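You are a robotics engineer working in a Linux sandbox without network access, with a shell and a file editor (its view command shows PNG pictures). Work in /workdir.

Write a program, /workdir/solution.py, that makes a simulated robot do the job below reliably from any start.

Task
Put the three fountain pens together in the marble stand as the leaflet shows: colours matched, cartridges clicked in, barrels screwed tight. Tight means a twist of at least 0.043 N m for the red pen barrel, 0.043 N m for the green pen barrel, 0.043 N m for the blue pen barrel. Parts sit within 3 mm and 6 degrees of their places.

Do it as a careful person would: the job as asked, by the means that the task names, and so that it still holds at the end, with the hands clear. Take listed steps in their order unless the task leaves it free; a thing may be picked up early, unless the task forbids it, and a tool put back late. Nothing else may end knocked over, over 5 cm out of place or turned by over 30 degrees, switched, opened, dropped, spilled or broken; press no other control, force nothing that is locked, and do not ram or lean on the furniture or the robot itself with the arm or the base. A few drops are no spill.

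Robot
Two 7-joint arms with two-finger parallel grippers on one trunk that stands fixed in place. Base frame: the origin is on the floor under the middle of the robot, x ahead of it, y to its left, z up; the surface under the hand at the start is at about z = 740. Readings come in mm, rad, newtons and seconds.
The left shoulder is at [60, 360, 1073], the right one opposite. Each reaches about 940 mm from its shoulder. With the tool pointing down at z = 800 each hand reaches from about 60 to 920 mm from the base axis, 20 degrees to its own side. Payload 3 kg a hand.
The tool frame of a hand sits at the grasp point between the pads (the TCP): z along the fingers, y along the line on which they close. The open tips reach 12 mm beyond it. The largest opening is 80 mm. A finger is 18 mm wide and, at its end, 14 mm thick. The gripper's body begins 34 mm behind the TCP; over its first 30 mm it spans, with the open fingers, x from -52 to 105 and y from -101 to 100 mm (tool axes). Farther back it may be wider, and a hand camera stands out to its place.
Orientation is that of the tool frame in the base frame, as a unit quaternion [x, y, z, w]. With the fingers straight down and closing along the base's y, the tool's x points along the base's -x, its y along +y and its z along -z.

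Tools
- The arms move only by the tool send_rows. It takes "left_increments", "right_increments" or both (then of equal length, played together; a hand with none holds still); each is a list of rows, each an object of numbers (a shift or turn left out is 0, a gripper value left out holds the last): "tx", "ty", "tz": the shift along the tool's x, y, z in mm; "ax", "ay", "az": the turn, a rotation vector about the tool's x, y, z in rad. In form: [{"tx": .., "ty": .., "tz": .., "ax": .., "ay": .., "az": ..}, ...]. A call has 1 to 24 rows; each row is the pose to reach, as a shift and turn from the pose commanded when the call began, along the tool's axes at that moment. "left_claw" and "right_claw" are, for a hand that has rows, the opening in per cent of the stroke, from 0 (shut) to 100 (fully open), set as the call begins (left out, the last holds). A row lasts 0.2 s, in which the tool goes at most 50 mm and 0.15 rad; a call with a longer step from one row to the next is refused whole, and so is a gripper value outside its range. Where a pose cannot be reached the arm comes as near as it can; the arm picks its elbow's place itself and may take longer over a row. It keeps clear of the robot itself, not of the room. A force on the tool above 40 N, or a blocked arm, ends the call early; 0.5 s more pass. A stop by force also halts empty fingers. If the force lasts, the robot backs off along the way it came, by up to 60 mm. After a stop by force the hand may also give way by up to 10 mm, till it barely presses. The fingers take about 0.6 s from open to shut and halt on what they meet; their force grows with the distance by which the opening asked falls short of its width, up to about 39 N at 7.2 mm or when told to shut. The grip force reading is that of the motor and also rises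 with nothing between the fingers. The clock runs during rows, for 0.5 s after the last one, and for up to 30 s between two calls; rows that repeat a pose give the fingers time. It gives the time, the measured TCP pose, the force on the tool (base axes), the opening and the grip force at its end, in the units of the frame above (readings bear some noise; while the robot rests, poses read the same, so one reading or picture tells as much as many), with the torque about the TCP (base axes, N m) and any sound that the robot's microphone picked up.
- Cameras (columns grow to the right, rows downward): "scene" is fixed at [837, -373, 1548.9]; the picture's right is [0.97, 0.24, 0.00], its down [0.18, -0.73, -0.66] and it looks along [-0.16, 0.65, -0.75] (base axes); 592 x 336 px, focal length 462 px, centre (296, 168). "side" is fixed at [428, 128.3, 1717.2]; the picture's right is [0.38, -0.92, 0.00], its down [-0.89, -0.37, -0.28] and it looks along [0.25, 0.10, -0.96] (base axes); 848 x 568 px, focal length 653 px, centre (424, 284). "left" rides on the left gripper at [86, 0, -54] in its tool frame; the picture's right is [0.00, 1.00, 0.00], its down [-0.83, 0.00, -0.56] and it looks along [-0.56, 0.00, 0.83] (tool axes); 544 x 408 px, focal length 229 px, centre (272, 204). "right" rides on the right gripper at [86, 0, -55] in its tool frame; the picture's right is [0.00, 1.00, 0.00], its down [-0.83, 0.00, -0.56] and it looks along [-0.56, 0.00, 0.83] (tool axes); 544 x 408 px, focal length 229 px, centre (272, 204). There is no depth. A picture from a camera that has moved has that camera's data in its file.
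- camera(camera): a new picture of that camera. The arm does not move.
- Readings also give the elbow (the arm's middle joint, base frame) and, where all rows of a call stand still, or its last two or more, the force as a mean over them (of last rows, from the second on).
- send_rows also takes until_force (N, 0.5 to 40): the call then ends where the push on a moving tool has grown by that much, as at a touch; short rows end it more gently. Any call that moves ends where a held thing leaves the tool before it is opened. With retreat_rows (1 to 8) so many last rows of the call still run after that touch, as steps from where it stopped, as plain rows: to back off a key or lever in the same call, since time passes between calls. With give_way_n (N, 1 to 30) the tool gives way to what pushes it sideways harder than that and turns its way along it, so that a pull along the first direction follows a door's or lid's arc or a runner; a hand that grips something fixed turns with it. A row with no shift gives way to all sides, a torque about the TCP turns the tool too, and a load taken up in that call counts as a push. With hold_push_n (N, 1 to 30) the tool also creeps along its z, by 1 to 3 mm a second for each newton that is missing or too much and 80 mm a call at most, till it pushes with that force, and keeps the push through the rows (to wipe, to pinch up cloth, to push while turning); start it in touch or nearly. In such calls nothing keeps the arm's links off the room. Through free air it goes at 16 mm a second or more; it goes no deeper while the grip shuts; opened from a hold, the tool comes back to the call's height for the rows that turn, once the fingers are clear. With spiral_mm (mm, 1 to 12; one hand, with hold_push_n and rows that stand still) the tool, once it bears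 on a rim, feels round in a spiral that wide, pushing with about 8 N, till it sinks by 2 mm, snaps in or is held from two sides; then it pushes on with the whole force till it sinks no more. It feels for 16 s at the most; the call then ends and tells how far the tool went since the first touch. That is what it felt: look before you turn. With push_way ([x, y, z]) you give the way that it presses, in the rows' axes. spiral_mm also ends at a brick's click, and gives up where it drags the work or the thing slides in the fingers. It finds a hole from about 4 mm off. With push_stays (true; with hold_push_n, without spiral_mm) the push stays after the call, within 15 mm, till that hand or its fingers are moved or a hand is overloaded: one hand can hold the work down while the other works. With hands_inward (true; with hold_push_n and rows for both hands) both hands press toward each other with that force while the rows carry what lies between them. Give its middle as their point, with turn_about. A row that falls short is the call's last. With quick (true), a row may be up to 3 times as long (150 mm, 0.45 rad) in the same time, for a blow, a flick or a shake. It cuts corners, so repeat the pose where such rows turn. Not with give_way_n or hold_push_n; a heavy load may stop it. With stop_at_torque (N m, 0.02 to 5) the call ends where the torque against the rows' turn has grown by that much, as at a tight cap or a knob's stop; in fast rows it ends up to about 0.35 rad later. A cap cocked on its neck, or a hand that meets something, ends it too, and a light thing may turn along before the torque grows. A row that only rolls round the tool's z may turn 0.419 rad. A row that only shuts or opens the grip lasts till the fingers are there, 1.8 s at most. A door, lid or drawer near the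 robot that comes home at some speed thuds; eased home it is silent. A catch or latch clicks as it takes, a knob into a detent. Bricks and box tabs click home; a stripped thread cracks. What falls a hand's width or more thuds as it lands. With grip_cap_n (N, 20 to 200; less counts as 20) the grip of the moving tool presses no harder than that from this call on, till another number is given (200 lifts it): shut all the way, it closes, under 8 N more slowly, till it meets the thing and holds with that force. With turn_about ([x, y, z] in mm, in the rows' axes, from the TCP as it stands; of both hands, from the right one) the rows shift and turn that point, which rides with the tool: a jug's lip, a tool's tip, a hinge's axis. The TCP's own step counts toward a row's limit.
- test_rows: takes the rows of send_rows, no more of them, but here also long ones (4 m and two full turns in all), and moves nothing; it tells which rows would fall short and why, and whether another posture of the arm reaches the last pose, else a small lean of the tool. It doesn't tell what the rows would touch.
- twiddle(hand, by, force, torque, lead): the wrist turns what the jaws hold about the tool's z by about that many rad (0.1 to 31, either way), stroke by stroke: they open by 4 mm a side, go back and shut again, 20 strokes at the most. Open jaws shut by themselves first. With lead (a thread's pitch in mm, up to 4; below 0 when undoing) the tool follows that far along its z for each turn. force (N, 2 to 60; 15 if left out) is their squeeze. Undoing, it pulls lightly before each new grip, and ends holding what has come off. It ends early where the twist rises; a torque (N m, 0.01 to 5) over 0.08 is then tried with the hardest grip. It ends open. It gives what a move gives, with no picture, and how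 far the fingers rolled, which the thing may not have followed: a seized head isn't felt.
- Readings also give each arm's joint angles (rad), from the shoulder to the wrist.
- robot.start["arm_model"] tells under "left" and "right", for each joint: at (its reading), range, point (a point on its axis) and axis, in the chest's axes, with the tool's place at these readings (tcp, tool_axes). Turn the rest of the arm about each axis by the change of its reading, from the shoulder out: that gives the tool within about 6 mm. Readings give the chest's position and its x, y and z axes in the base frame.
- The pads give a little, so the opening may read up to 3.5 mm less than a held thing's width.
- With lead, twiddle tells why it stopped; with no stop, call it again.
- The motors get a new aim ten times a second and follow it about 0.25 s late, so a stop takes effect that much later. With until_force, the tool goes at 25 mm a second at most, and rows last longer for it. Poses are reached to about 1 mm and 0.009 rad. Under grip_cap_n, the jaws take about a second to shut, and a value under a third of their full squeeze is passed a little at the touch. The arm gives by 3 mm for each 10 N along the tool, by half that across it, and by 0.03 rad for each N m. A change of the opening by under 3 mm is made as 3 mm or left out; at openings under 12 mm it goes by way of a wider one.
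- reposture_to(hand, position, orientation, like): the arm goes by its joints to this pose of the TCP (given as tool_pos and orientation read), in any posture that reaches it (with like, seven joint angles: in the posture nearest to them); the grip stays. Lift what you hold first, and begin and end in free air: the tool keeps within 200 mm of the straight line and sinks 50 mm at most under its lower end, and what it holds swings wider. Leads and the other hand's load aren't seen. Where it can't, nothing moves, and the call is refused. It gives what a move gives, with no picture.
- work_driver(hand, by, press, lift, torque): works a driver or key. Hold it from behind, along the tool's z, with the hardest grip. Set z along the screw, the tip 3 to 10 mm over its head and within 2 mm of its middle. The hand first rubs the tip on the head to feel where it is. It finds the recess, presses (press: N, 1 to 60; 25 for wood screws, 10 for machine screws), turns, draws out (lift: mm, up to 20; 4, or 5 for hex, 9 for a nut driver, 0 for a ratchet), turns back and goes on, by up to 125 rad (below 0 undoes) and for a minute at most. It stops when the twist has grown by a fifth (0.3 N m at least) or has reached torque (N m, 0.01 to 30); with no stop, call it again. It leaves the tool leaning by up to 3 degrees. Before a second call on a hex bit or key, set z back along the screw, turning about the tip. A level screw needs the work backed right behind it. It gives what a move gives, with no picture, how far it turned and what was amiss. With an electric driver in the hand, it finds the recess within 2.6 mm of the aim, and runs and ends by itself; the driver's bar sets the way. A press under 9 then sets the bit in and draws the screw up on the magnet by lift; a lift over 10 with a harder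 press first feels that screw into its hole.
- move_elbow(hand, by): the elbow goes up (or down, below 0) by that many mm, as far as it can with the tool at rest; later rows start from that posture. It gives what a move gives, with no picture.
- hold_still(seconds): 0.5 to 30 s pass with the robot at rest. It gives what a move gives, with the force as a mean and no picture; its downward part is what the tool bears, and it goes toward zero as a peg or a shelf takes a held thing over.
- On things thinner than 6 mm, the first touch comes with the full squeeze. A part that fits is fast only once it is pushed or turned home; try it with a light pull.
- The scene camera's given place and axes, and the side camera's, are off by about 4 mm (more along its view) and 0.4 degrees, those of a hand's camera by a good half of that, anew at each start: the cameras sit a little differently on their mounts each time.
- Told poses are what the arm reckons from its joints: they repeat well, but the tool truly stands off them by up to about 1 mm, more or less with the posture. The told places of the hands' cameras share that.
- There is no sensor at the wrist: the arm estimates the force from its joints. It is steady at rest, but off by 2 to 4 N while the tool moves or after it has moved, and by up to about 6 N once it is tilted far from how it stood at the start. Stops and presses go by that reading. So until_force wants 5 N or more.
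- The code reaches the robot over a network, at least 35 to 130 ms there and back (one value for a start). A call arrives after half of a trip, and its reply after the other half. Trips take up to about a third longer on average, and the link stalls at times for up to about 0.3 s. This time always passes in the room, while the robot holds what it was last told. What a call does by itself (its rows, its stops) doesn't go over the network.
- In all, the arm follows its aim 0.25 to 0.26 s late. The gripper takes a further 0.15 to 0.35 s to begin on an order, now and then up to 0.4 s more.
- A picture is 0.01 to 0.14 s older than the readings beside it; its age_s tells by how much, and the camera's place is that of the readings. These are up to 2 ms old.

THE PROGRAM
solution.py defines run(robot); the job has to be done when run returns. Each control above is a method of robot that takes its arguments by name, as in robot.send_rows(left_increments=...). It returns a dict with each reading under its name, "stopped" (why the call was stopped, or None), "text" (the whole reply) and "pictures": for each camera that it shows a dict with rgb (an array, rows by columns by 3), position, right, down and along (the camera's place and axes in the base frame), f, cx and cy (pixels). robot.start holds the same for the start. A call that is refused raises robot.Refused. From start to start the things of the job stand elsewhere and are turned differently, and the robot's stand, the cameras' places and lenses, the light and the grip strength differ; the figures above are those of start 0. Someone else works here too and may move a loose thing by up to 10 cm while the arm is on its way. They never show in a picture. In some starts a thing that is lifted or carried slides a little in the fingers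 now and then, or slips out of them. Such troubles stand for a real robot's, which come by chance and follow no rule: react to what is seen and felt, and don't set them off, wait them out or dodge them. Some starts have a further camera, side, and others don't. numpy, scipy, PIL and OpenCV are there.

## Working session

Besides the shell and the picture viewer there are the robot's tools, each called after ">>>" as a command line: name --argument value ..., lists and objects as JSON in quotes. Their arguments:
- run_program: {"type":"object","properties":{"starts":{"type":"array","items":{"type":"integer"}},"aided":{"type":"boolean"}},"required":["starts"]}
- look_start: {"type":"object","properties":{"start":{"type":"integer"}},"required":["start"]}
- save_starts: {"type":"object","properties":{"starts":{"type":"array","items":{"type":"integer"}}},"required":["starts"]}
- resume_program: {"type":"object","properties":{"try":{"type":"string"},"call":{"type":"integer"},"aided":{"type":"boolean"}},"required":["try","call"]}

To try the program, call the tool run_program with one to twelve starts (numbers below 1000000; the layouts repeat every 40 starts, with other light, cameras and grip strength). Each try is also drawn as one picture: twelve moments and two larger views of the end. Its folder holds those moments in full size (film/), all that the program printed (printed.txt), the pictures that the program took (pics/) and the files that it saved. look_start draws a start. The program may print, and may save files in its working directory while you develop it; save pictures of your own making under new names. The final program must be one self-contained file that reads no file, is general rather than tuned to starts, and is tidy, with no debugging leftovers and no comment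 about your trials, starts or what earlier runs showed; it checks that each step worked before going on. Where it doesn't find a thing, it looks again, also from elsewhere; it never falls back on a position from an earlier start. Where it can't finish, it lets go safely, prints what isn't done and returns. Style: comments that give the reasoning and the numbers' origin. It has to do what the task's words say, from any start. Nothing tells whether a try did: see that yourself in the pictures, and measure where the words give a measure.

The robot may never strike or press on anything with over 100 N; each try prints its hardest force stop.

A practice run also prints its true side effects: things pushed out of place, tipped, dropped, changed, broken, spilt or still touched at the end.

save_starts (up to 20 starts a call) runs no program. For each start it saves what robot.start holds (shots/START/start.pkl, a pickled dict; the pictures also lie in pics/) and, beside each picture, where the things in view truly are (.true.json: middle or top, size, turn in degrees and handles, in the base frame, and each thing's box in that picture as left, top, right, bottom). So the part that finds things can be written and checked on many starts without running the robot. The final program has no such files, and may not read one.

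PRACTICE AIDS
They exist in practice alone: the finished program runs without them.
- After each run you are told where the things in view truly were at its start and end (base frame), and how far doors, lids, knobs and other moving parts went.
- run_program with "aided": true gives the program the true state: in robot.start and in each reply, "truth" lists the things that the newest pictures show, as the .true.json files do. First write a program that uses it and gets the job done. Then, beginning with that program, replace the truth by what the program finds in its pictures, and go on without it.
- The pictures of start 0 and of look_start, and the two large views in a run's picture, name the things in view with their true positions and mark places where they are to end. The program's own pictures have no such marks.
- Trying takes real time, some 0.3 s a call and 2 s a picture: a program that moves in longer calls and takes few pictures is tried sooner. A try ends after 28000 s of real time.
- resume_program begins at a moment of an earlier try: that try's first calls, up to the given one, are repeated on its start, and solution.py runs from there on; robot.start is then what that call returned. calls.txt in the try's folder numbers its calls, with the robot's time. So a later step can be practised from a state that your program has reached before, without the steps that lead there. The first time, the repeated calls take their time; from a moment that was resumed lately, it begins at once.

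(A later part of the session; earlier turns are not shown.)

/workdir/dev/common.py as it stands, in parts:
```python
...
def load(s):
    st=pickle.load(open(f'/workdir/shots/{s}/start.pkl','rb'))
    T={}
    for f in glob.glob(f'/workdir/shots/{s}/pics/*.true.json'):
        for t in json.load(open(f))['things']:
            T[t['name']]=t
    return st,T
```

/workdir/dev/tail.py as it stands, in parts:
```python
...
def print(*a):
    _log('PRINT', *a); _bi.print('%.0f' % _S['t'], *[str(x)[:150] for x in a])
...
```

```bash
cd /workdir && cat src/f_job.py
```

```text
# ---------------------------------------------------------------------------------------------
# The job

# Views as (yaw, set back toward the shoulder, height over the floor). The wide ones take in the
# whole kit. The near ones roll the hand a long way, which tells its camera's error from the place
# of what it sees.
WIDE_VIEWS = ((0, 170, 170), (55, 120, 130), (-55, 120, 130))
NEAR_VIEWS = ((-70, 30, 25), (0, 30, 10), (70, 30, 25))
CLICK_PUSH = (12, 22, 30)           # push fits take 30 N at most
# The section is loose in its socket. Pressed on the rim with 15 N or more, it is held by friction
# with a twist of about 0.08 N m: enough for the barrel's stop, and well above the 0.043 asked for.
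SCREW_PUSH = 19
# Beside its seat a part can snag 16, 5 and 9 above it; resting nearer than this, it is in.
SEAT_TOLERANCE = {'section': 9.0, 'cartridge': 4.0, 'barrel': 6.0}
# Where to try next after a snag, toward the hand's camera and across. A cartridge's neck finds its
# hole from 1.5 off, and it is along the line of sight that the camera errs.
NUDGES = np.array([(0, 0, 0), (2, 0, 0), (-2, 0, 0), (4, 0, 0), (-4, 0, 0), (0, 2, 0), (0, -2, 0)])
PATIENCE, SETBACK = 90, 6           # steps that are spent on one part; a setback counts as six
PARTS = list(itertools.product(KINDS, COLOURS))


class Job:
    def __init__(self, robot):
        self.robot = robot
        self.steps = collections.Counter()      # part's name: steps spent on it
        self.arms = [Arm(robot, 'left'), Arm(robot, 'right')]     # the one at work comes first
        self.scene = Scene()
        self.tried = collections.defaultdict(list)      # part's name: grasps that did not get it
        self.slides = collections.Counter()     # part's name: how often it seemed to have slid
        self.setbacks = 0           # how many steps in a row have failed
        self.unscrewed = {}         # barrel's name: its height before it was first turned
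        # The robot's own shoulders are 120 thick, and its hands start in free air.
        self.free = [p for arm in self.arms for p in (arm.shoulder + 60 * arm.side * Y, arm.pose.place)]
        self.mark_room()

    def mark_room(self, *places):
        for arm in self.arms:
            arm.room = Hull(self.free + list(places))

    def other(self, arm):
        return self.arms[arm is self.arms[0]]

    def holder(self):
        return next((arm for arm in self.arms if arm.hold), None)

    def park(self, arm):
        """Draws the hand back toward its shoulder, as far out to its side as the room allows."""
        homes = [upright([x, y * arm.side, TABLE + 340]) @ grasp(0, 0)
                 for x, y in ((450, 300), (400, 230), (350, 160))]
        if all(norm(arm.pose.place - home.place) > 10 for home in homes):
            arm.travel(homes[np.argmin(arm.postures(homes)[1] + [0, 1, 2])], self.scene.floor())

    def employ(self, arm):
        self.park(self.other(arm))
        self.arms = [arm, self.other(arm)]

    def prepare(self, arm):
        """Makes the arm ready for fine work."""
        self.employ(arm)
        if not arm.calibrated:
            self.calibrate(arm)

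    # Looking

    def look_at(self, arm, place, yaw, back, rise):
        outward, floor = arm.outward(place), self.scene.floor()
        radius = min((place - arm.shoulder) @ outward - back, 730)      # an easy reach
        spot = upright(level(arm.shoulder) + radius * outward, bearing(outward) + yaw * DEGREE)
        spot = arm.above(spot @ grasp(0, 0), floor + rise)
        spots = [spot.shifted(30 * i * unit(level(arm.room.middle - spot.place))) for i in range(12)]
        arm.travel(spots[np.argmin(arm.postures(spots)[1] + np.arange(12))], floor)
        return arm.look()

    def watcher(self, place):
        """A hand that holds a part looks for itself, so that the part stays over the table. Else a
        calibrated one gets a head start, and the left one, as the kit lies to the stand's left."""
        return self.holder() or min(
            self.arms, key=lambda arm: norm(place - arm.shoulder) - 200 * arm.calibrated - 50 * arm.side)

    def look_around(self, place):
        self.employ(self.watcher(place))
        return [self.look_at(self.arms[0], place, *view) for view in WIDE_VIEWS]

    def places_round(self, place, distance):
        outward = unit(level(place))
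        return [place] + [place + distance * turn(a * DEGREE * UP) @ outward for a in (-90, 90, 180, 0)]

    def guess_stand(self):
        """Where to begin looking. A drawing on the leaflet may pass for the stand in one of the
        start's pictures, but it is paler, and not at the same place in several."""
        places, votes = [], []
        for picture in self.robot.start['pictures'].values():
            views = [View(picture, camera_pose(picture), np.zeros(6))]
            for stand in find(stand_poses(), views, 750 * X, 650):
                places.append(stand.place)
                votes.append(likeness(stand, stand.place[None], views)[0])
        if not places:              # then between the hands, at an easy reach
            return 700 * unit(level(self.arms[0].pose.place + self.arms[1].pose.place))
        best = max(places, key=lambda place: np.dot(votes, distances(np.array(places), place) < 30))
        self.mark_room(best)
        return best

    def find_stand(self, guess):
        for place in self.places_round(guess, 250):
            views = self.look_around(place)
            for self.scene.stand in find(stand_poses(), views, place, 400)[:1]:
                self.mark_room(*self.scene.spots())
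                return views
        raise Trouble('the stand is nowhere to be seen')

    def calibrate(self, arm):
        """Fits the camera's mount to near views of the stand, and returns the views."""
        stand = self.scene.stand
        views = [self.look_at(arm, stand.place, *view) for view in NEAR_VIEWS]
        if agreement(fit(stand, leeway(stand, views), views, pads=arm.pads), views) < 0.45:
            arm.pads.guess_mount()
            raise Trouble('the stand is not where it was')
        arm.calibrated = True
        return views

    def survey(self):
        """Finds the stand and the loose parts afresh."""
        scene = self.scene
        views = self.find_stand(scene.stand.place if scene.stand else self.guess_stand())
        if not self.arms[0].calibrated:
            views += self.calibrate(self.arms[0])
        scene.stand = confirm(scene.stand, views) or scene.stand
        held = [arm.hold.name for arm in self.arms if arm.hold]
        wanted = [name for name in PARTS if name not in scene.seated and name not in held]
        scene.adopt(wanted, views, scene.stand.place)
        self.mark_room(*scene.spots())

    def look_closely(self, name, place, span):
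        """Whether near views show the part within span of the place."""
        self.prepare(self.watcher(place))
        views = [self.look_at(self.arms[0], place, *view) for view in NEAR_VIEWS]
        found = self.scene.adopt([name], views, place, span)
        if found and name in self.scene.loose:
            self.scene.loose[name].examined = True
        return bool(found)

    def examine(self, part):
        """From afar, it is not certain which way round a part lies, nor that it is one."""
        if not self.look_closely(part.name, part.place, 40):
            self.scene.disprove(part)
            raise Trouble(f'what looked like the {part} is something else')

    def seek(self, name):
        """Looks for a missing part where it was last touched or where others like it are: first
        closely, then from farther off and from all sides."""
        scene = self.scene
        kin = [part.place for part in scene.homes.values() if part.stands == (name[0] != 'section')]
        middle = scene.handled.get(name, np.mean(kin or [scene.stand.place], axis=0))
        places = self.places_round(middle, 220)
        if not self.look_closely(name, middle, 200) and not any(
                scene.adopt([name], self.look_around(place), place) for place in places):
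            scene.decoys[name].clear()      # one of them may have been the part after all
            raise Trouble(f'the {name[1]} {name[0]} is nowhere to be seen')
        self.mark_room(*scene.spots())

    def check_stand(self, view):
        """Follows the stand's small shifts. The pens may hide two of its three rings."""
        seen = fit(self.scene.stand, leeway(self.scene.stand, [view]), [view])
        if agreement(seen, [view]) < 0.25:
            raise Trouble('the stand is not where it was')
        self.scene.stand = seen

    def take_up(self, arm, part):
        """Notes the part as held. The pads centre it between them, and it may tilt about them."""
        hold = arm.pose.inverse() @ part
        axis, pivot = unit(hold.axis * [1, 0, 1]), hold.local(PAD * UP)[2]
        arm.hold = hold.put(hold.at(pivot) * [1, 0, 1] - pivot * axis, frame(axis, np.cross(Y, axis)))
        arm.hold.sunk, arm.hold.pivot, arm.clicked = 0.0, pivot, False
        self.scene.loose.pop(part.name, None)

    def margin(self):
        """How much better a held part must match elsewhere before it counts as having slid. Its end
        makes up a tenth of its outline; after a setback, less of a sign will do."""
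        return 0.0 if self.setbacks else 0.1

    # Handling

    def approach(self, arm, part, way, relook):
        """Brings the open hand to its grasp on the part. relook takes a view and returns the part
        as it is now; it is asked from the floor's height and again from just above the part."""
        floor = self.scene.floor()
        self.prepare(arm)
        goal = part @ way
        arm.grip(opening_at(part, goal))
        arm.travel(arm.above(drawn_back(goal), floor), floor)
        part = relook(arm.look())
        top = (part.balls()[:, 2] + part.balls()[:, 3]).max()
        if arm.feel(*[(arm.above(part @ way, height), ROW_SHIFT) for height in (floor, top + 8)]) > 4:
            raise Trouble(f'something is in the way of the {arm} above the {part}')
        part = relook(arm.look())
        if arm.feel((arm.above(part @ way, top + 6), 10), (part @ way, 10)) > 4:
            raise Trouble(f'something is in the way of the {arm} at the {part}')
        return part

    def approach_pen(self, arm, part, way):
        """The same for something that stands in the stand."""
        inside = self.scene.stand.inverse() @ part

        def relook(view):
            self.check_stand(view)
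            return part.put((self.scene.stand @ inside).place, part.axes)

        return self.approach(arm, part, way, relook)

    def shut_on(self, arm, part):
        arm.grip(0)
        if arm.stopped or not EMPTY < arm.opening < 2 * RADIUS[part.kind] + 3:
            width = arm.opening
            arm.grip(max(width + 10, OPENING))
            raise Trouble(f'the {arm} shut to {width} mm, not on the {part}')

    def rise(self, arm, step=ROW_SHIFT):
        arm.move(arm.above(arm.aim, self.scene.floor()), step)

    def pull_stand(self):
        """Draws the stand nearer by one of its sockets."""
        arm = min(self.arms, key=lambda arm: norm(self.scene.stand.place - arm.shoulder))
        socket, way, shift = plan_drag(self.scene, arm)
        self.shut_on(arm, self.approach_pen(arm, socket, way))
        arm.move(arm.aim.shifted(shift), step=4)
        arm.grip(OPENING)
        self.rise(arm)
        self.survey()

    def shove(self, part):
        """Pushes a fallen part out of a tight place with the fingertips. Then it is sought afresh."""
        arm, pose, shift = plan_shove(self.scene, self.arms, part, self.steps[part.name])
        floor = self.scene.floor()
        self.prepare(arm)
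        arm.grip(0)
        arm.travel(arm.above(pose, floor), floor)
        if arm.feel((pose.shifted(30 * UP), ROW_SHIFT), (pose, 3)) > 4:
            raise Trouble(f'something is in the way of the {arm} behind the {part}')
        arm.feel((pose.shifted(shift), 4))
        self.scene.handled[part.name] = self.scene.loose.pop(part.name).place + shift
        self.rise(arm)

    def pick(self, name):
        scene, views = self.scene, []

        def relook(view):
            # From just above, a part's ends hardly show, so that view alone tells little of its
            # distance. It is held against the first one and the survey, which is good to 2.
            views.append(view)
            noted = scene.loose[name]
            seen = confirm(noted, views, 2.0)
            if not seen or likeness(seen, seen.place[None], [view])[0] < 0.25:
                noted.examined = False
                if len(self.tried[name]) > 1:       # from the first side, another may just have hidden it
                    scene.disprove(noted)
                raise Trouble(f'the {noted} is not where it was')
            scene.note(seen)
            return seen

        part = scene.loose[name]
        try:
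            arm, way = plan_fetch(scene, self.arms, part, self.tried[name])
        except Trouble:
            if part.stands or not part.fallen:
                raise
            return self.shove(part)
        self.tried[name].append(way)
        part = self.approach(arm, part, way, relook)
        scene.handled[name] = part.place
        self.shut_on(arm, part)
        self.take_up(arm, part)
        self.rise(arm, step=20)
        self.tried[name].clear()

    def hand_over(self, giver, grips):
        """The other hand takes the part by the first of the grips that has room. It first looks
        from two distances, which shows how the part sits far better than the giver's camera can."""
        taker, floor = self.other(giver), self.scene.floor()
        way = next_grasp(giver, grips)
        meeting = plan_meeting(self.scene, giver, taker, way)
        if meeting is not giver.aim:
            self.park(taker)
            giver.travel(meeting, floor)
        part = giver.pose @ giver.hold
        goal = part @ way
        start = drawn_back(goal)
        taker.grip(OPENING)
        if norm(taker.pose.place - part.place) < 150:   # its fingers must go round the part
            taker.move(taker.aim.shifted(max(start.place[2] - taker.aim.place[2], 0) * UP))
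            taker.travel(start, floor, back=0.0)
        else:
            taker.travel(start, floor)
        views = [taker.look()]
        taker.move(drawn_back(start))
        # The giver's fingers cover some of the part, so it takes a clearer sign.
        _, slid = find_held(part, views + [taker.look()], 1.5 * self.margin())
        if slid:
            return self.take_up(giver, slid)        # the next step plans anew
        try:
            if taker.feel((start, ROW_SHIFT), (goal, 10)) > 3:
                raise Trouble(f'the hands met before the {taker} was at the {part}')
            self.shut_on(taker, part)
        except Trouble:
            taker.move(start)
            raise
        self.take_up(taker, part)
        giver.hold = None
        giver.grip(OPENING)
        giver.move(drawn_back(giver.aim))

    def carry_on(self, holder):
        """Sets the held part in if it is held right for that, or else lets it change hands. A
        section lies flat and is picked up where the fingers that set it in have to go, so it
        goes to the other hand and back."""
        scene, hold = self.scene, holder.hold
        kind, pitch = hold.kind, np.arccos(np.clip(-hold.axis[2], -1, 1))
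        if pitch < 55 * DEGREE and abs(hold.pivot - top_grip(kind, pitch)) < 6:
            cost, goal = best_seat(scene, holder, hold.name, hold)
            if np.isfinite(cost):
                return self.insert(holder, goal)
        choices = [(cost + 5 * (arm is not self.arms[0]), arm, pitch) for arm in self.arms
                   for pitch, cost in pitch_costs(scene, arm, hold.name).items()]
        cost, setter, pitch = min(choices, key=lambda choice: choice[0])
        if np.isinf(cost):
            raise Trouble(f'no hand can reach the socket for the {hold}')
        top = [(top_grip(kind, pitch) + more, pitch) for more in (0, 2)]
        end = [(HALF_LENGTH[kind] + more, 0.0) for more in (-1, 1, 3)]
        middle = [(MIDDLE_GRIP[kind] + more, SIDEWAYS) for more in (0, 2, 4)]
        low = [(LOW_GRIP[kind] - more, SIDEWAYS) for more in (0, 2, 4)]
        self.hand_over(holder, low + middle + end if holder is setter else top + end + middle + low)

    def mouth(self, name, view):
        """The middle of the opening or tip that the part has to go into or over."""
        kind, colour = name
        if kind == 'section':
            return self.scene.seat(name).at(RIM_HEIGHT - SEATED[kind])
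        below = self.scene.seat((KINDS[KINDS.index(kind) - 1], colour))
        seen = confirm(below, [view]) or below
        tip = seen.at(HALF_LENGTH[below.kind])
        return level(tip) + below.at(HALF_LENGTH[below.kind])[2] * UP

    def insert(self, arm, goal):
        """Lowers the held part till it rests in its pen, clicks a cartridge home and lets go."""
        scene, name, floor = self.scene, arm.hold.name, self.scene.floor()
        half = HALF_LENGTH[name[0]]
        self.prepare(arm)
        spin = bearing((goal @ arm.hold).axes[:, 0])

        def tool_at(foot):
            return upright(foot + half * UP, spin) @ hold.inverse()

        def short():
            return (arm.pose @ hold).at(-half)[2] - foot[2]

        arm.travel(arm.above(goal, floor), floor)
        for near in (False, True):
            view = arm.look()
            seen, slid = find_held(arm.pose @ arm.hold, [view], self.margin())
            if agreement(slid or seen, [view]) < 0.25:
                raise Trouble(f'the {seen} does not show in the {arm}')
            if slid and self.slides[name] < 3:      # by then it is the picture that is at fault
                self.slides[name] += 1
                return self.take_up(arm, slid)      # the next step plans anew
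            hold = arm.pose.inverse() @ seen
            self.check_stand(view)
            mouth = self.mouth(name, view)
            if not near:
                start = tool_at(mouth + 8 * UP)
                if arm.feel((arm.above(start, floor), ROW_SHIFT), (start, ROW_SHIFT)) > 4:
                    raise Trouble(f'something is in the way of the {hold}')
        foot = scene.seat(name).at(-half)
        entry = min(mouth[2] - foot[2] - 4, 24.0)
        for nudge in upright(np.zeros(3), bearing(arm.aim.axes[:, 0])).carry(NUDGES):
            # A stop takes 0.25 s to act, so it goes at 10 mm a second or less where a touch is likely.
            legs = ((mouth + 4 * UP, 4), (mouth - 3 * UP, 2), (foot + entry * UP, 5), (foot - 7 * UP, 2))
            arm.feel(*[(tool_at(place + nudge), step) for place, step in legs])
            if not arm.stopped and short() < -3:
                raise Trouble(f'the {hold} found nothing to rest on')
            # Only a barrel is worth feeling round with. Under a cartridge, the pen just tilts along.
            if name[0] == 'barrel' and short() > 3:
                arm.push([arm.aim] * 2, TOUCH, spiral_mm=3)
            if short() < SEAT_TOLERANCE[name[0]]:
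                break
            arm.move(arm.aim.shifted((mouth[2] + 8 - foot[2] - short()) * UP), step=10)
            mouth = self.mouth(name, arm.look())
        else:
            raise Trouble(f'the {hold} does not go in')
        arm.hold = None
        scene.seated.add(name)
        if name[0] == 'cartridge':
            self.click(arm, name)
        self.let_go(arm, name)

    def click(self, arm, name):
        """Pushes the cartridge in the fingers down, harder each time, till the click is heard."""
        spot = arm.pose.place
        for force in CLICK_PUSH:
            if not arm.clicked:
                # The arm sags outward under load, so each push steers the hand back over the spot.
                arm.push([arm.aim.shifted(level(spot - arm.pose.place))] * 7, force)
        if not arm.clicked and not arm.stopped:     # the reading may be 6 N too high
            arm.follow([arm.aim.shifted(-6 * GIVE * UP)] * 4)
        arm.ease()
        if arm.clicked:
            self.scene.fast.add(name)

    def let_go(self, arm, name):
        """Opens, makes sure that the part stays in its pen, and rises. Returns the view of it."""
        scene = self.scene
        arm.grip(OPENING)
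        view = arm.look()
        scene.check_seat(name, [view])
        self.rise(arm)
        if name not in scene.seated:
            raise Trouble(f'the {name[1]} {name[0]} does not sit in its pen')
        if name[0] == 'cartridge' and name not in scene.fast:
            raise Trouble(f'the {name[1]} cartridge has not clicked')
        return view

    def press(self, name):
        """Takes hold of a cartridge that stands in its section, and clicks it home."""
        cartridge = self.scene.seat(name)
        arm, way = plan_regrip(self.scene, self.arms, cartridge)
        self.shut_on(arm, self.approach_pen(arm, cartridge, way))
        arm.clicked = False
        self.click(arm, name)
        self.let_go(arm, name)

    def barrel_height(self, name, view):
        """Good to 0.25 between views from one place, as a pen that is let go stands upright."""
        halfway = self.scene.seat(name).shifted(-THREAD_TURNS * THREAD_PITCH / 2 * UP)
        return fit(halfway, np.array([0.3, 0.3, 6.0, 0.005, 0.005, FIXED]), [view]).place[2]

    def screw(self, name):
        """Turns the barrel down in strokes, and on by more than a turn. The push keeps the section
        from turning along till the barrel is at its stop; after that both slip in the socket, so
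        nothing can strip."""
        scene = self.scene
        arm, stroke = plan_stroke(scene, self.arms, name[1])
        barrel = self.approach_pen(arm, scene.seat(name), stroke[0])
        poses = [barrel @ way for way in stroke]
        upright_hand = abs(stroke[0].axis[2]) > 0.999       # then a row may turn twice as far
        (joints,), _ = arm.postures(poses[:1])
        sag, turned = np.zeros(3), 0.0
        before = self.unscrewed.setdefault(name, self.barrel_height(name, arm.look()))
        while turned < (THREAD_TURNS + 1.3) * 2 * np.pi:
            self.shut_on(arm, barrel)
            rows = [pose.shifted(-sag) for pose in poses[:1] * 3 + poses[::1 + upright_hand]]
            went = arm.push(rows, SCREW_PUSH)
            reached = int(np.argmin([norm(pose.axes - arm.pose.axes) for pose in poses]))
            sag += 0.7 * level(arm.pose.place - poses[reached].place)   # under load, outward
            arm.ease()
            arm.grip(OPENING)
            if not went or reached < 3:
                raise Trouble(f'the {arm} could not turn the {barrel}')
            turned += reached * STROKE_STEP
            if not upright_hand:
                arm.follow(poses[reached::-1])
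            arm.reposture(poses[0], joints)     # by its joints, as rolling the hand drifts the elbow
        sunk = before - self.barrel_height(name, self.let_go(arm, name))
        if sunk < (THREAD_TURNS - 1) * THREAD_PITCH:
            raise Trouble(f'the {barrel} has gone down its thread by only {sunk:.1f} mm')
        scene.fast.add(name)

    def put_down(self, arm):
        """Lowers the held part onto the clearest spot among the kit, and lets go."""
        scene, floor = self.scene, self.scene.floor()
        self.employ(arm)
        kit, balls = Hull(scene.spots()), scene.balls(arm.hold.name)
        spots = [kit.middle + [x, y, 0] for x, y in itertools.product(range(-250, 251, 25), repeat=2)]
        poses = [arm.above(upright(spot, bearing(arm.outward(spot)) + yaw * DEGREE) @ grasp(0, 0), TABLE)
                 for spot in spots if kit.excess(spot) < 20 for yaw in (0, -60, 60)]
        gaps = [clearance(pose, OPENING, balls) + distances(balls, pose.place).min() for pose in poses]
        goal = poses[np.argmin(5 * arm.postures(poses)[1] - gaps)]
        arm.travel(arm.above(goal, floor), floor)
        arm.feel((goal.shifted(20 * UP), 10), (goal.shifted(-20 * UP), 2))
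        arm.hold = None
        arm.grip(OPENING)
        self.rise(arm)

    # Keeping at it

    def next_part(self):
        """The first part, in the leaflet's order, that is neither done nor given up. The far pen
        comes first: a hand that leans out to it passes low over the nearer ones. Once half the
        patience for a part is used up, the others go first, which may clear the way to it."""
        scene = self.scene
        colours = sorted(COLOURS, key=lambda c: -norm(scene.seat(('section', c)).place - self.arms[0].shoulder))
        due = [(kind, colour) for (step, kind), colour in itertools.product(enumerate(KINDS), colours)
               if all(scene.done((earlier, colour)) for earlier in KINDS[:step])
               and not scene.done((kind, colour)) and self.steps[kind, colour] < PATIENCE]
        return min(due, key=lambda name: self.steps[name] > PATIENCE / 2, default=None)

    def advance(self, name):
        """Takes the next step with this part, whatever state it is in."""
        scene, holder, part = self.scene, self.holder(), self.scene.loose.get(name)
        unseen = [other for other in PARTS if other not in scene.homes and not self.steps[other]]
        if holder and (self.steps[name] > PATIENCE or self.setbacks >= 3):
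            self.put_down(holder)   # for good, or to take it up afresh
        elif holder:
            self.carry_on(holder)
        elif name in scene.seated and name[0] == 'section':
            scene.fast.add(name)
        elif not part and name not in scene.seated:
            self.seek(name)
        elif unseen:                # a hand can't keep clear of what it hasn't seen
            self.steps[unseen[0]] += 1
            self.seek(unseen[0])
        elif not within_reach(scene, self.arms, name[1]) and can_drag(scene):
            self.pull_stand()
        elif part and not part.examined and (self.setbacks or not part.stands):
            self.examine(part)
        elif part:
            self.pick(name)
        elif name[0] == 'cartridge':
            self.press(name)
        else:
            self.screw(name)

    def withdraw(self, *moves):
        """Brings both hands into free air, and makes these moves with each, as far as it can."""
        for arm in self.arms:
            try:
                arm.grip(0 if arm.hold else max(arm.opening, OPENING))
                for move in (self.rise, *moves):
                    move(arm)
            except (Trouble, self.robot.Refused) as trouble:
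                print(trouble)

    def work(self):
        """Takes one step after another. After a setback it looks at everything afresh, since a
        thing may have fallen or been moved; with a part in the hand, it first just tries again."""
        name, unsure = None, True
        while self.steps[name] < PATIENCE + 3 * SETBACK:    # the last ones are for letting go
            holder = self.holder()
            try:
                if unsure:
                    self.survey()
                name = holder.hold.name if holder else self.next_part()
                if name is None:
                    break
                self.steps[name] += 1
                self.advance(name)
                self.setbacks, unsure = 0, False
            except (Trouble, self.robot.Refused) as trouble:
                print(trouble)
                self.withdraw()
                self.steps[name] += SETBACK
                self.setbacks += 1
                unsure = self.setbacks == 2 or not self.holder()
            if holder:
                self.scene.handled[name] = holder.pose.place
        self.withdraw(self.park)


def run(robot):
    job = Job(robot)
    job.work()
    missing = [f'{colour} {kind}' for kind, colour in PARTS if not job.scene.done((kind, colour))]
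    print('not done: ' + ', '.join(missing) if missing else 'all three pens are put together')
```

```bash
cd /workdir && ls runs/043_start4004/pics | grep -v json | tr '\n' ' ' | cut -c1-3000; echo; awk '$2>265 && $2<400' runs/043_start4004/calls.txt | tr '\n' ';' | cut -c1-5000; ls runs | tail -40 | tr '\n' ' '
```

```text
000_left.png 000_right.png 000_scene.png 000_side.png 004_left.png 006_left.png 010_left.png 012_left.png 015_left.png 017_left.png 021_left.png 023_left.png 026_left.png 030_left.png 033_left.png 046_right.png 049_right.png 062_left.png 064_left.png 077_left.png 079_left.png 083_left.png 088_left.png 090_left.png 093_left.png 097_left.png 099_left.png 112_right.png 115_right.png 126_left.png 128_left.png 140_left.png 142_left.png 146_left.png 150_left.png 152_left.png 155_left.png 158_left.png 160_left.png 173_right.png 175_right.png 186_left.png 188_left.png 200_left.png 202_left.png 205_left.png 211_left.png 213_left.png 218_left.png 221_left.png 224_left.png 227_left.png 234_left.png 236_left.png 239_left.png 242_left.png 249_left.png 254_left.png 256_left.png 262_left.png 264_left.png 271_left.png 275_left.png 277_left.png 284_left.png 286_left.png 294_left.png 299_left.png 301_left.png 306_left.png 308_left.png 313_left.png 317_left.png 319_left.png 321_left.png 393_left.png 398_left.png 400_left.png 406_left.png 408_left.png 412_left.png 417_left.png 419_left.png 421_left.png 492_left.png 497_left.png 499_left.png 506_left.png 508_left.png 513_left.png 517_left.png 519_left.png 521_left.png 591_left.png 

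158 269.7 s send_rows;159 271.0 s send_rows;160 272.2 s send_rows;161 273.1 s send_rows;162 275.2 s reposture_to;163 277.4 s reposture_to;164 279.5 s reposture_to;165 281.8 s reposture_to;166 284.1 s reposture_to;167 284.1 s camera;168 287.4 s send_rows;169 287.4 s camera;170 292.6 s send_rows;171 293.8 s send_rows;172 293.9 s camera;173 294.8 s send_rows;174 298.6 s send_rows;175 300.8 s reposture_to;176 302.9 s reposture_to;177 303.0 s camera;178 306.2 s send_rows;179 306.3 s camera;180 307.9 s send_rows;181 309.1 s send_rows;182 311.1 s send_rows;183 313.7 s reposture_to;184 313.8 s camera;185 314.7 s send_rows;186 315.8 s reposture_to;187 315.8 s camera;188 318.0 s send_rows;189 318.1 s camera;190 321.2 s send_rows;191 322.2 s send_rows;192 322.2 s camera;193 325.8 s send_rows;194 326.6 s send_rows;195 327.5 s send_rows;196 328.3 s send_rows;197 329.0 s send_rows;198 329.9 s reposture_to;199 330.0 s camera;200 332.2 s send_rows;201 332.2 s camera;202 333.2 s send_rows;203 334.3 s reposture_to;204 334.3 s camera;205 336.6 s send_rows;206 336.6 s camera;207 340.1 s send_rows;208 342.0 s send_rows;209 344.0 s send_rows;210 345.9 s send_rows;211 346.7 s send_rows;212 348.2 s send_rows;213 348.3 s camera;214 349.1 s send_rows;215 353.0 s send_rows;216 354.4 s reposture_to;217 354.5 s camera;218 358.8 s send_rows;219 358.9 s camera;220 360.6 s send_rows;221 361.7 s send_rows;222 363.9 s send_rows;223 365.2 s reposture_to;224 366.4 s reposture_to;225 366.4 s camera;226 369.8 s send_rows;227 369.8 s camera;228 373.4 s send_rows;229 375.4 s send_rows;230 377.3 s send_rows;231 378.1 s send_rows;232 379.7 s send_rows;233 379.7 s camera;234 380.5 s send_rows;235 384.2 s send_rows;236 385.8 s reposture_to;237 385.9 s camera;238 390.2 s send_rows;239 390.3 s camera;240 392.0 s send_rows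;241 393.3 s send_rows;242 395.5 s send_rows;243 397.3 s reposture_to;244 399.0 s reposture_to;245 399.1 s camera;
039_start2017 039_start2018 040_start2018 040_start2035 041_start3000 041_start3001 041_start3002 041_start3003 041_start3009 041_start3013 041_start3014 041_start3019 041_start3020 041_start3021 041_start3022 041_start3024 042_start3025 042_start3026 042_start3027 042_start3028 042_start3029 042_start3030 042_start3031 042_start3032 042_start3033 042_start3034 042_start3036 042_start3049 043_start4004 043_start4005 043_start4006 043_start4007 043_start4008 043_start4010 043_start4011 043_start4012 043_start4015 043_start4016 043_start4017 043_start4018 
```

```bash
cd /workdir && cat src/d_arm.py
```

```text
# ---------------------------------------------------------------------------------------------
# The arms

PAD = 3.4                           # the pads' middle lies so far beyond the TCP
TIP = 12.0                          # and their ends so far
EMPTY = 3.0                         # the thinnest part is 7 wide, and the pads give by up to 3.5
ROW_KEYS = ('tx', 'ty', 'tz', 'ax', 'ay', 'az')
ROW_SHIFT, ROW_TURN = 40.0, 0.145   # just under what send_rows allows a row
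TOUCH = 8.0                         # above the 2 to 6 N by which the force reading may be off
GIVE = 0.6                          # under a push, the commanded pose lies so much lower a newton


def hand_boxes(opening):
    """The hand as boxes (low corner, high corner) in tool axes. The first five are in sight of
    its camera."""
    boxes = []
    for side in (1, -1):
        inner = side * opening / 2
        boxes += [[(-9, inner, -10), (9, inner + side * 14, TIP)],          # finger's end
                  [(-10.5, inner, -34), (10.5, inner + side * 27, -10)]]    # finger's root
    boxes += [[(-22, -101, -50), (22, 101, -34)], [(-32, -101, -100), (32, 101, -50)],  # body
              [(-52, -15, -85), (-28, 15, -47)], [(30, -17, -100), (115, 17, -45)],     # plug, camera
              [(-45, -45, -290), (45, 45, -100)]]                                       # wrist
    return np.sort(np.array(boxes, float), axis=1)


def corners(boxes):
    return np.array([list(itertools.product(*box.T)) for box in boxes])


def clearance(pose, opening, balls):
    """The narrowest gap between a hand at this pose and the balls."""
    boxes = hand_boxes(opening)
    points = pose.local(balls[:, :3])[:, None]
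    outside = np.maximum(np.maximum(boxes[:, 0] - points, points - boxes[:, 1]), 0)
    return np.min(np.linalg.norm(outside, axis=2) - balls[:, 3:], initial=1000.0)


def grasp(along, pitch, spin=0.0, depth=PAD):
    """The tool's pose in a part's axes, with the pads at that place on its axis. At pitch 0 the
    hand comes over the part's upper end; at 90 degrees it comes from the side, along the part's
    x turned by spin, with its camera toward the nib's end."""
    axes = turn(spin * UP) @ np.diag([-1.0, 1.0, -1.0]) @ turn(-pitch * Y)
    return Pose(along * UP - depth * axes[:, 2], axes)


class Arm:
    """One arm with its hand and camera."""

    def __init__(self, robot, hand):
        self.robot, self.hand = robot, hand
        model = robot.start['arm_model'][hand]
        chest = Pose(robot.start['chest position'], np.transpose(robot.start['chest axes']))
        self.zero, self.limits = np.array(model['at']), np.array(model['range']).T
        self.points = chest.carry(np.array(model['point']))
        self.directions = unit(np.array(model['axis']) @ chest.axes.T)
        tool = np.transpose(model['tool_axes'])
        self.tool = chest @ Pose(model['tcp'], frame(tool[:, 2], tool[:, 0]))
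        self.shoulder = self.points[1]
        self.side = np.sign(self.shoulder[1])
        self.mount = np.zeros(6)
        self.calibrated = False
        self.hold = None            # the part in the fingers, in tool axes
        self.room = None            # a Hull of the places that are known to be free
        self.clicked = False
        self.read(robot.start)
        self.aim = self.pose        # the commanded pose, which rows are reckoned from
        # A picture's own place may lie 1 mm off the tool's readings. The moves go by the
        # readings, so all later views are placed by them too.
        picture = robot.start['pictures'][hand]
        self.camera = self.pose.inverse() @ camera_pose(picture)
        self.pads = Pads(self.pose, self.opening, View(picture, camera_pose(picture), self.mount))
        self.pads.guess_mount()

    def __str__(self):
        return f'{self.hand} hand'

    def read(self, reply):
        axes = Rotation.from_quat(reply[f'{self.hand}_orientation']).as_matrix()
        self.pose = Pose(reply[f'{self.hand}_tool_pos'], axes)
        self.joints = np.array(reply[f'{self.hand}_joint angles'])
        self.force = np.array(reply[f'{self.hand}_force'])
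        self.opening = reply[f'{self.hand}_grip_width']
        self.stopped = reply['stopped']
        self.clicked |= bool(re.search('heard:.*(snap|click)', reply['text']))

    def call(self, control, goal, **arguments):
        self.read(getattr(self.robot, control)(**arguments))
        # A free move ends within about 1 mm of its goal, off by a new amount each time.
        missed = norm(goal.place - self.pose.place) > 1.5 or norm(goal.axes - self.pose.axes) > 0.03
        self.aim = self.pose if self.stopped or missed else goal
        if self.hold and self.opening < EMPTY:
            part, self.hold = self.hold, None
            raise Trouble(f'the {part} has slipped out of the {self}')

    def outward(self, place):
        return unit(level(place - self.shoulder))

    # Kinematics

    def forward(self, joints):
        """For rows of joint angles: the TCP's place and axes, and each joint's point and axis."""
        axes, shift = np.tile(np.eye(3), (len(joints), 1, 1)), np.zeros((len(joints), 3))
        points, directions = [], []
        for i in range(7):
            points.append(axes @ self.points[i] + shift)
            directions.append(axes @ self.directions[i])
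            spin = turn(directions[i] * (joints[:, i:i + 1] - self.zero[i]))
            axes = spin @ axes
            shift = np.einsum('nij,nj->ni', spin, shift - points[i]) + points[i]
        return (axes @ self.tool.place + shift, axes @ self.tool.axes,
                np.stack(points, 1), np.stack(directions, 1))

    def postures(self, poses, guess=None):
        """Joint angles for each pose, and what each posture costs: infinite where the pose is out
        of reach, and rising as the elbow straightens, a joint nears its stop or the arm juts out."""
        places, axes = np.array([p.place for p in poses]), np.array([p.axes for p in poses])
        if guess is not None:
            return self.solve(places, axes, guess)
        guess = np.tile([0.0, 0.3, 0.0, 1.8, 0.0, 1.0, 0.0], (len(poses), 1))   # elbow up
        guess[:, 0] = bearing((places - self.shoulder).T) * self.directions[0, 2]
        rest = Rotation.from_matrix(self.forward(guess)[1].transpose(0, 2, 1) @ axes).as_quat()
        roll = 2 * np.arctan2(rest[:, 2], rest[:, 3]) * np.sign(self.directions[6] @ self.tool.axis)
        middle = self.limits[:, 6].mean()
        roll = (roll - middle + np.pi) % (2 * np.pi) - np.pi
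        guess[:, 6] = middle + roll
        joints, costs = self.solve(places, axes, guess)
        # The hand can't roll all the way round. Near the gap, the other way round may be better.
        again = np.flatnonzero(np.abs(roll) > 2.2)
        if len(again):
            guess[:, 6] -= 2 * np.pi * np.sign(roll)
            other, cost = self.solve(places[again], axes[again], guess[again])
            better = cost < costs[again]
            joints[again[better]], costs[again[better]] = other[better], cost[better]
        return joints, costs

    def solve(self, places, axes, guess):
        joints = np.array(guess, float)
        easy = self.limits + [[0.5], [-0.5]]
        easy[0, 3] = 1.2            # the elbow is straight at 0.47
        for step in range(50):
            # The spare freedom keeps the joints in their easy ranges, and else tips the elbow toward
            # the other arm, away from any side wall. The way to do that flips as the elbow passes
            # over the shoulder, at -0.25 of the second joint. The last joint is left to itself, as
            # the real arm doesn't swing its elbow to spare it.
            wish = np.clip(joints, *easy) - joints
            wish[:, 2] = np.clip(-0.25 - joints[:, 1], -0.2, 0.2) - joints[:, 2]
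            weight = (wish != 0) * np.array([2, 2, 0.5, 6, 2, 2, 0]) * 1000 * (step < 40)
            place, now, points, directions = self.forward(joints)
            miss = np.hstack([places - place, 200 * turn_of(axes @ now.transpose(0, 2, 1))])
            error = np.linalg.norm(miss, axis=1)
            slope = np.concatenate([np.cross(directions, place[:, None] - points), 200 * directions], 2)
            matrix = slope @ slope.transpose(0, 2, 1) + np.eye(7) * (weight + 10 + 3 * error[:, None])[:, None]
            pull = np.einsum('nij,nj->ni', slope, miss) + weight * wish
            change = np.linalg.solve(matrix, pull[..., None])[..., 0]
            joints += change * 0.3 / np.maximum(np.abs(change).max(1, keepdims=True), 0.3)
            joints[:, 3] = np.maximum(joints[:, 3], 0.6)
        room = np.minimum(joints - self.limits[0], self.limits[1] - joints).min(1)
        # At an elbow angle of 0.8 the arm has 10 mm left, more than the model is off by.
        cost = 10 * np.maximum(1.2 - joints[:, 3], 0) + 10 * np.maximum(0.35 - room, 0)
        # Walls and the leaflet aren't looked for. Being flat, they lie outside the hull of free
        # places, and a wall about 100 beyond it at the nearest. Elbow and wrist are 150 thick.
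        hand = np.einsum('nij,kj->nki', axes, corners(hand_boxes(0.0)[4:]).reshape(-1, 3)) + places[:, None]
        out = np.maximum(self.room.excess(hand).max(1), self.room.excess(points[:, (3, 5)]).max(1) + 75)
        cost += np.maximum(out - 55, 0) / 25 + np.maximum(out - 85, 0) / 2
        return joints, np.where((error < 1) & (room > 0.12) & (joints[:, 3] > 0.8), cost, np.inf)

    # Moves

    def follow(self, poses, **options):
        """Sends the poses as rows, in as many calls as it takes. True if nothing stopped it."""
        for first in range(0, len(poses), 24):
            batch = poses[first:first + 24]
            steps = [self.aim.inverse() @ pose for pose in batch]
            rows = [dict(zip(ROW_KEYS, map(float, [*s.place, *turn_of(s.axes)]))) for s in steps]
            self.call('send_rows', batch[-1], **{f'{self.hand}_increments': rows}, **options)
            if self.stopped:
                return False
        return True

    def route(self, *legs):
        """Poses along straight legs, each given as (goal, longest step)."""
        poses = [self.aim]
        for goal, step in legs:
            start = poses[-1]
            shift, spin = goal.place - start.place, turn_of(goal.axes @ start.axes.T)
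            count = int(max(norm(shift) / step, norm(spin) / ROW_TURN)) + 1
            poses += [Pose(start.place + t * shift, turn(t * spin) @ start.axes)
                      for t in np.arange(1, count + 1) / count]
        return poses[1:]

    def move(self, goal, step=ROW_SHIFT):
        if not self.follow(self.route((goal, step))):
            raise Trouble(f'the {self} was stopped: {self.stopped}')

    def feel(self, *legs):
        """Goes along the legs till it touches something. Returns the way left to the last goal."""
        self.follow(self.route(*legs), until_force=TOUCH)
        return norm(legs[-1][0].place - self.pose.place)

    def push(self, poses, force, **options):
        """Follows the poses while it presses straight down with that force."""
        return self.follow(poses, hold_push_n=force, push_way=(-UP @ self.aim.axes).tolist(), **options)

    def ease(self):
        """Takes nearly all of a push off again."""
        self.follow([self.aim.shifted(0.9 * GIVE * max(self.force[2], 0) * UP)])

    def grip(self, opening):
        self.follow([self.aim], **{f'{self.hand}_claw': min(opening / 0.8, 100.0)})

    def reposture(self, goal, joints):
        try:
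            self.call('reposture_to', goal, hand=self.hand, position=goal.place.tolist(), like=joints.tolist(),
                      orientation=Rotation.from_matrix(goal.axes).as_quat().tolist())
        except self.robot.Refused:  # rows come as near as they can, and keep clear of the other arm
            self.follow(self.route((goal, ROW_SHIFT)), until_force=2 * TOUCH)
        if self.stopped:
            raise Trouble(f'the {self} was stopped: {self.stopped}')

    def lowest(self, pose):
        """The height of the lowest point of the hand and of what it holds, at that pose."""
        low = pose.carry(corners(hand_boxes(30.0)))[..., 2].min()
        if self.hold:
            balls = (pose @ self.hold).balls()
            low = min(low, (balls[:, 2] - balls[:, 3]).min())
        return low

    def above(self, pose, floor):
        return pose.shifted(max(floor - self.lowest(pose), 0) * UP)

    def travel(self, goal, floor, back=130.0):
        """Goes to a pose in free air, staying above the floor. It goes by its joints, as rows let
        the elbow wander, and in stretches short enough to keep the point that far back from the
        TCP near a straight line. With the hand's middle, neither of its ends swings wide."""
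        (last,), (cost,) = self.postures([goal])
        if np.isinf(cost):
            raise Trouble(f'the {self} cannot reach {goal.place.round()}')
        if self.lowest(self.pose) < floor - 5:
            self.move(self.above(self.aim, floor))
        start, shift = self.pose.at(-back), goal.at(-back) - self.pose.at(-back)
        change = last - self.joints
        count = int(max(norm(shift) / 220, np.abs(change[:6]).max() / 0.9, abs(change[6]) / 1.6,
                        norm(goal.axis - self.pose.axis) / 0.5)) + 1
        shares = np.arange(1, count + 1) / count
        blend = self.joints + shares[:, None] * change
        poses = [self.above(Pose(start + t * shift + back * axes[:, 2], axes), floor + 15)  # the way sags
                 for t, axes in zip(shares[:-1], self.forward(blend)[1])] + [goal]
        for pose, joints, cost in zip(poses, *self.postures(poses, blend)):
            if np.isfinite(cost) or pose is goal:
                self.reposture(pose, last if pose is goal else joints)

    def look(self):
        picture = self.robot.camera(camera=self.hand)['pictures'][self.hand]
        blinds = self.pose.carry(corners(hand_boxes(self.opening)[:5]))
        return View(picture, self.pose @ self.camera, self.mount, blinds)
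```

```bash
cd /workdir && python3 -c "
from PIL import Image, ImageDraw
ns=[234,236,239,242,249,254,256,262]
W=Image.new('RGB',(4*400,2*440))
for i,n in enumerate(ns):
    im=Image.open(f'runs/043_start4004/pics/{n:03d}_left.png').crop((172,110,372,330)).resize((400,440),Image.LANCZOS)
    ImageDraw.Draw(im).text((5,5),str(n),fill=(255,255,0))
    W.paste(im,((i%4)*400,(i//4)*440))
W.save('dev/m.png')
"; python3 - <<'E'
import json,glob
for f in sorted(glob.glob('/workdir/shots/*/pics/000_scene.true.json'))[:0]: print(f)
E
ls /workdir/shots | wc -l; ls /workdir/shots/0 /workdir/shots/0/pics 2>/dev/null
```

```text
40
/workdir/shots/0:
pics
start.pkl

/workdir/shots/0/pics:
000_left.json
000_left.png
000_left.true.json
000_right.json
000_right.png
000_right.true.json
000_scene.json
000_scene.png
000_scene.true.json
000_side.json
000_side.png
000_side.true.json
```

View /workdir/dev/m.png

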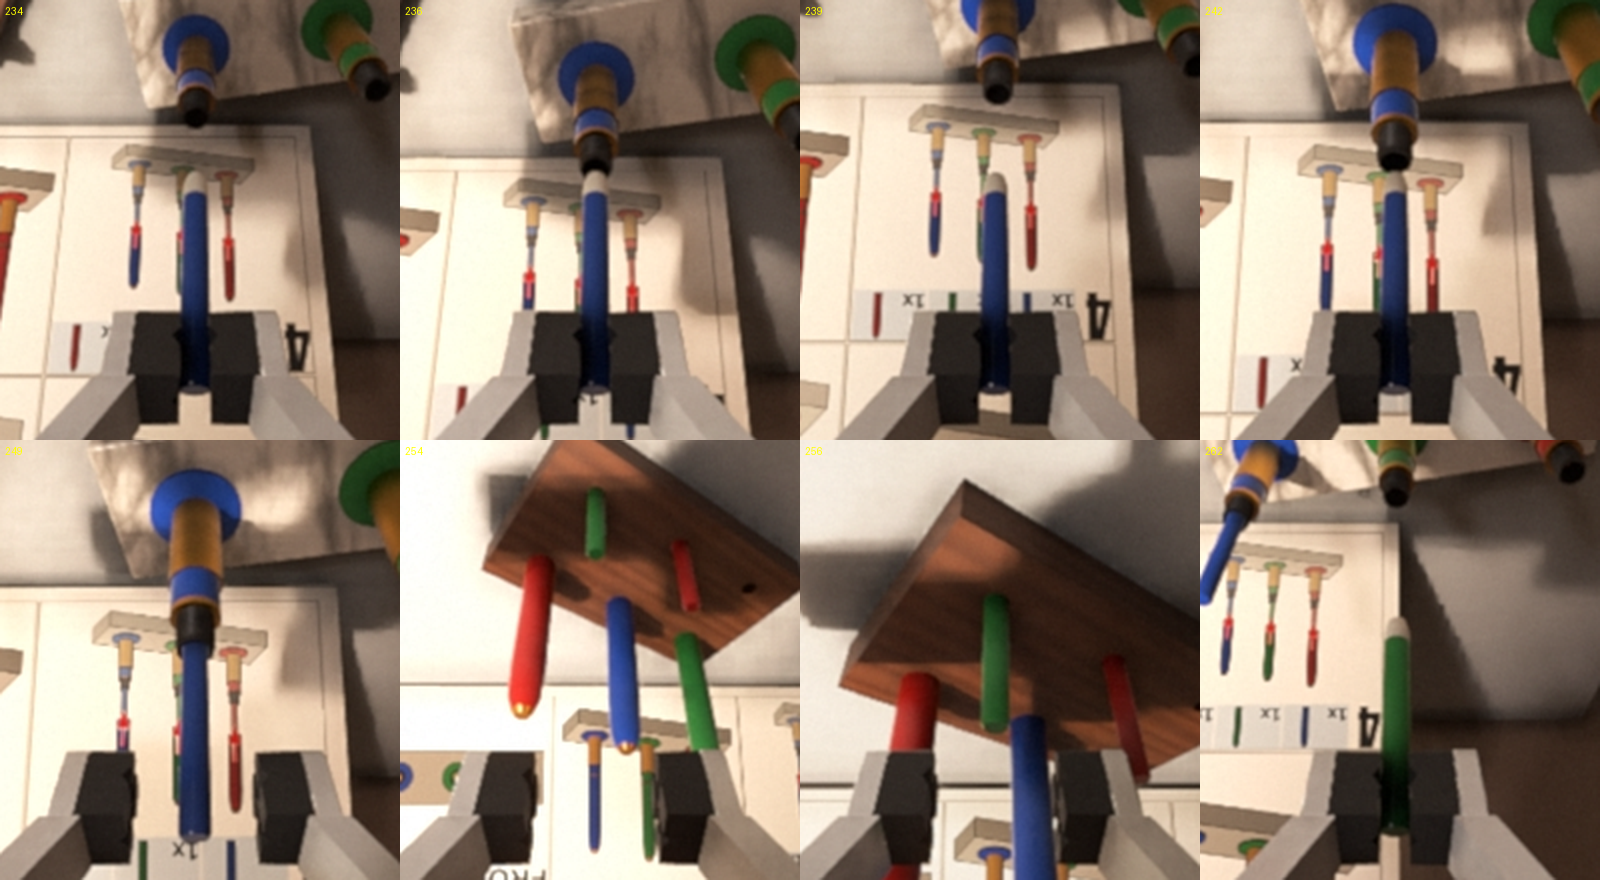

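```bash
cd /workdir && python3 -c "
from PIL import Image, ImageDraw
ns=[213,218,221,224,227,234,236,242]
W=Image.new('RGB',(4*400,2*440))
for i,n in enumerate(ns):
    im=Image.open(f'runs/043_start4004/pics/{n:03d}_left.png').crop((172,110,372,330)).resize((400,440),Image.LANCZOS)
    ImageDraw.Draw(im).text((5,5),str(n),fill=(255,255,0))
    W.paste(im,((i%4)*400,(i//4)*440))
W.save('dev/m.png')
"; python3 - <<'E'
import json,glob
import numpy as np
for s in range(40):
    for cam in ('scene','side','left','right'):
        try: t=json.load(open(f'/workdir/shots/{s}/pics/000_{cam}.true.json'))
        except Exception: continue
        things=t if isinstance(t,list) else t.get('things',t)
        hit=[x for x in (things if isinstance(things,list) else things.values()) if 'marble' in str(x)]
        if hit:
            print(s,hit[0].get('middle'), hit[0].get('turn',hit[0].get('turn_deg')),end=' | ');break
E
```

```text
0 None None | 1 None None | 2 None None | 3 None None | 4 None None | 5 None None | 6 None None | 7 None None | 8 None None | 9 None None | 10 None None | 11 None None | 12 None None | 13 None None | 14 None None | 15 None None | 16 None None | 17 None None | 18 None None | 19 None None | 20 None None | 21 None None | 22 None None | 23 None None | 24 None None | 25 None None | 26 None None | 27 None None | 28 None None | 29 None None | 30 None None | 31 None None | 32 None None | 33 None None | 34 None None | 35 None None | 36 None None | 37 None None | 38 None None | 39 None None | 
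```

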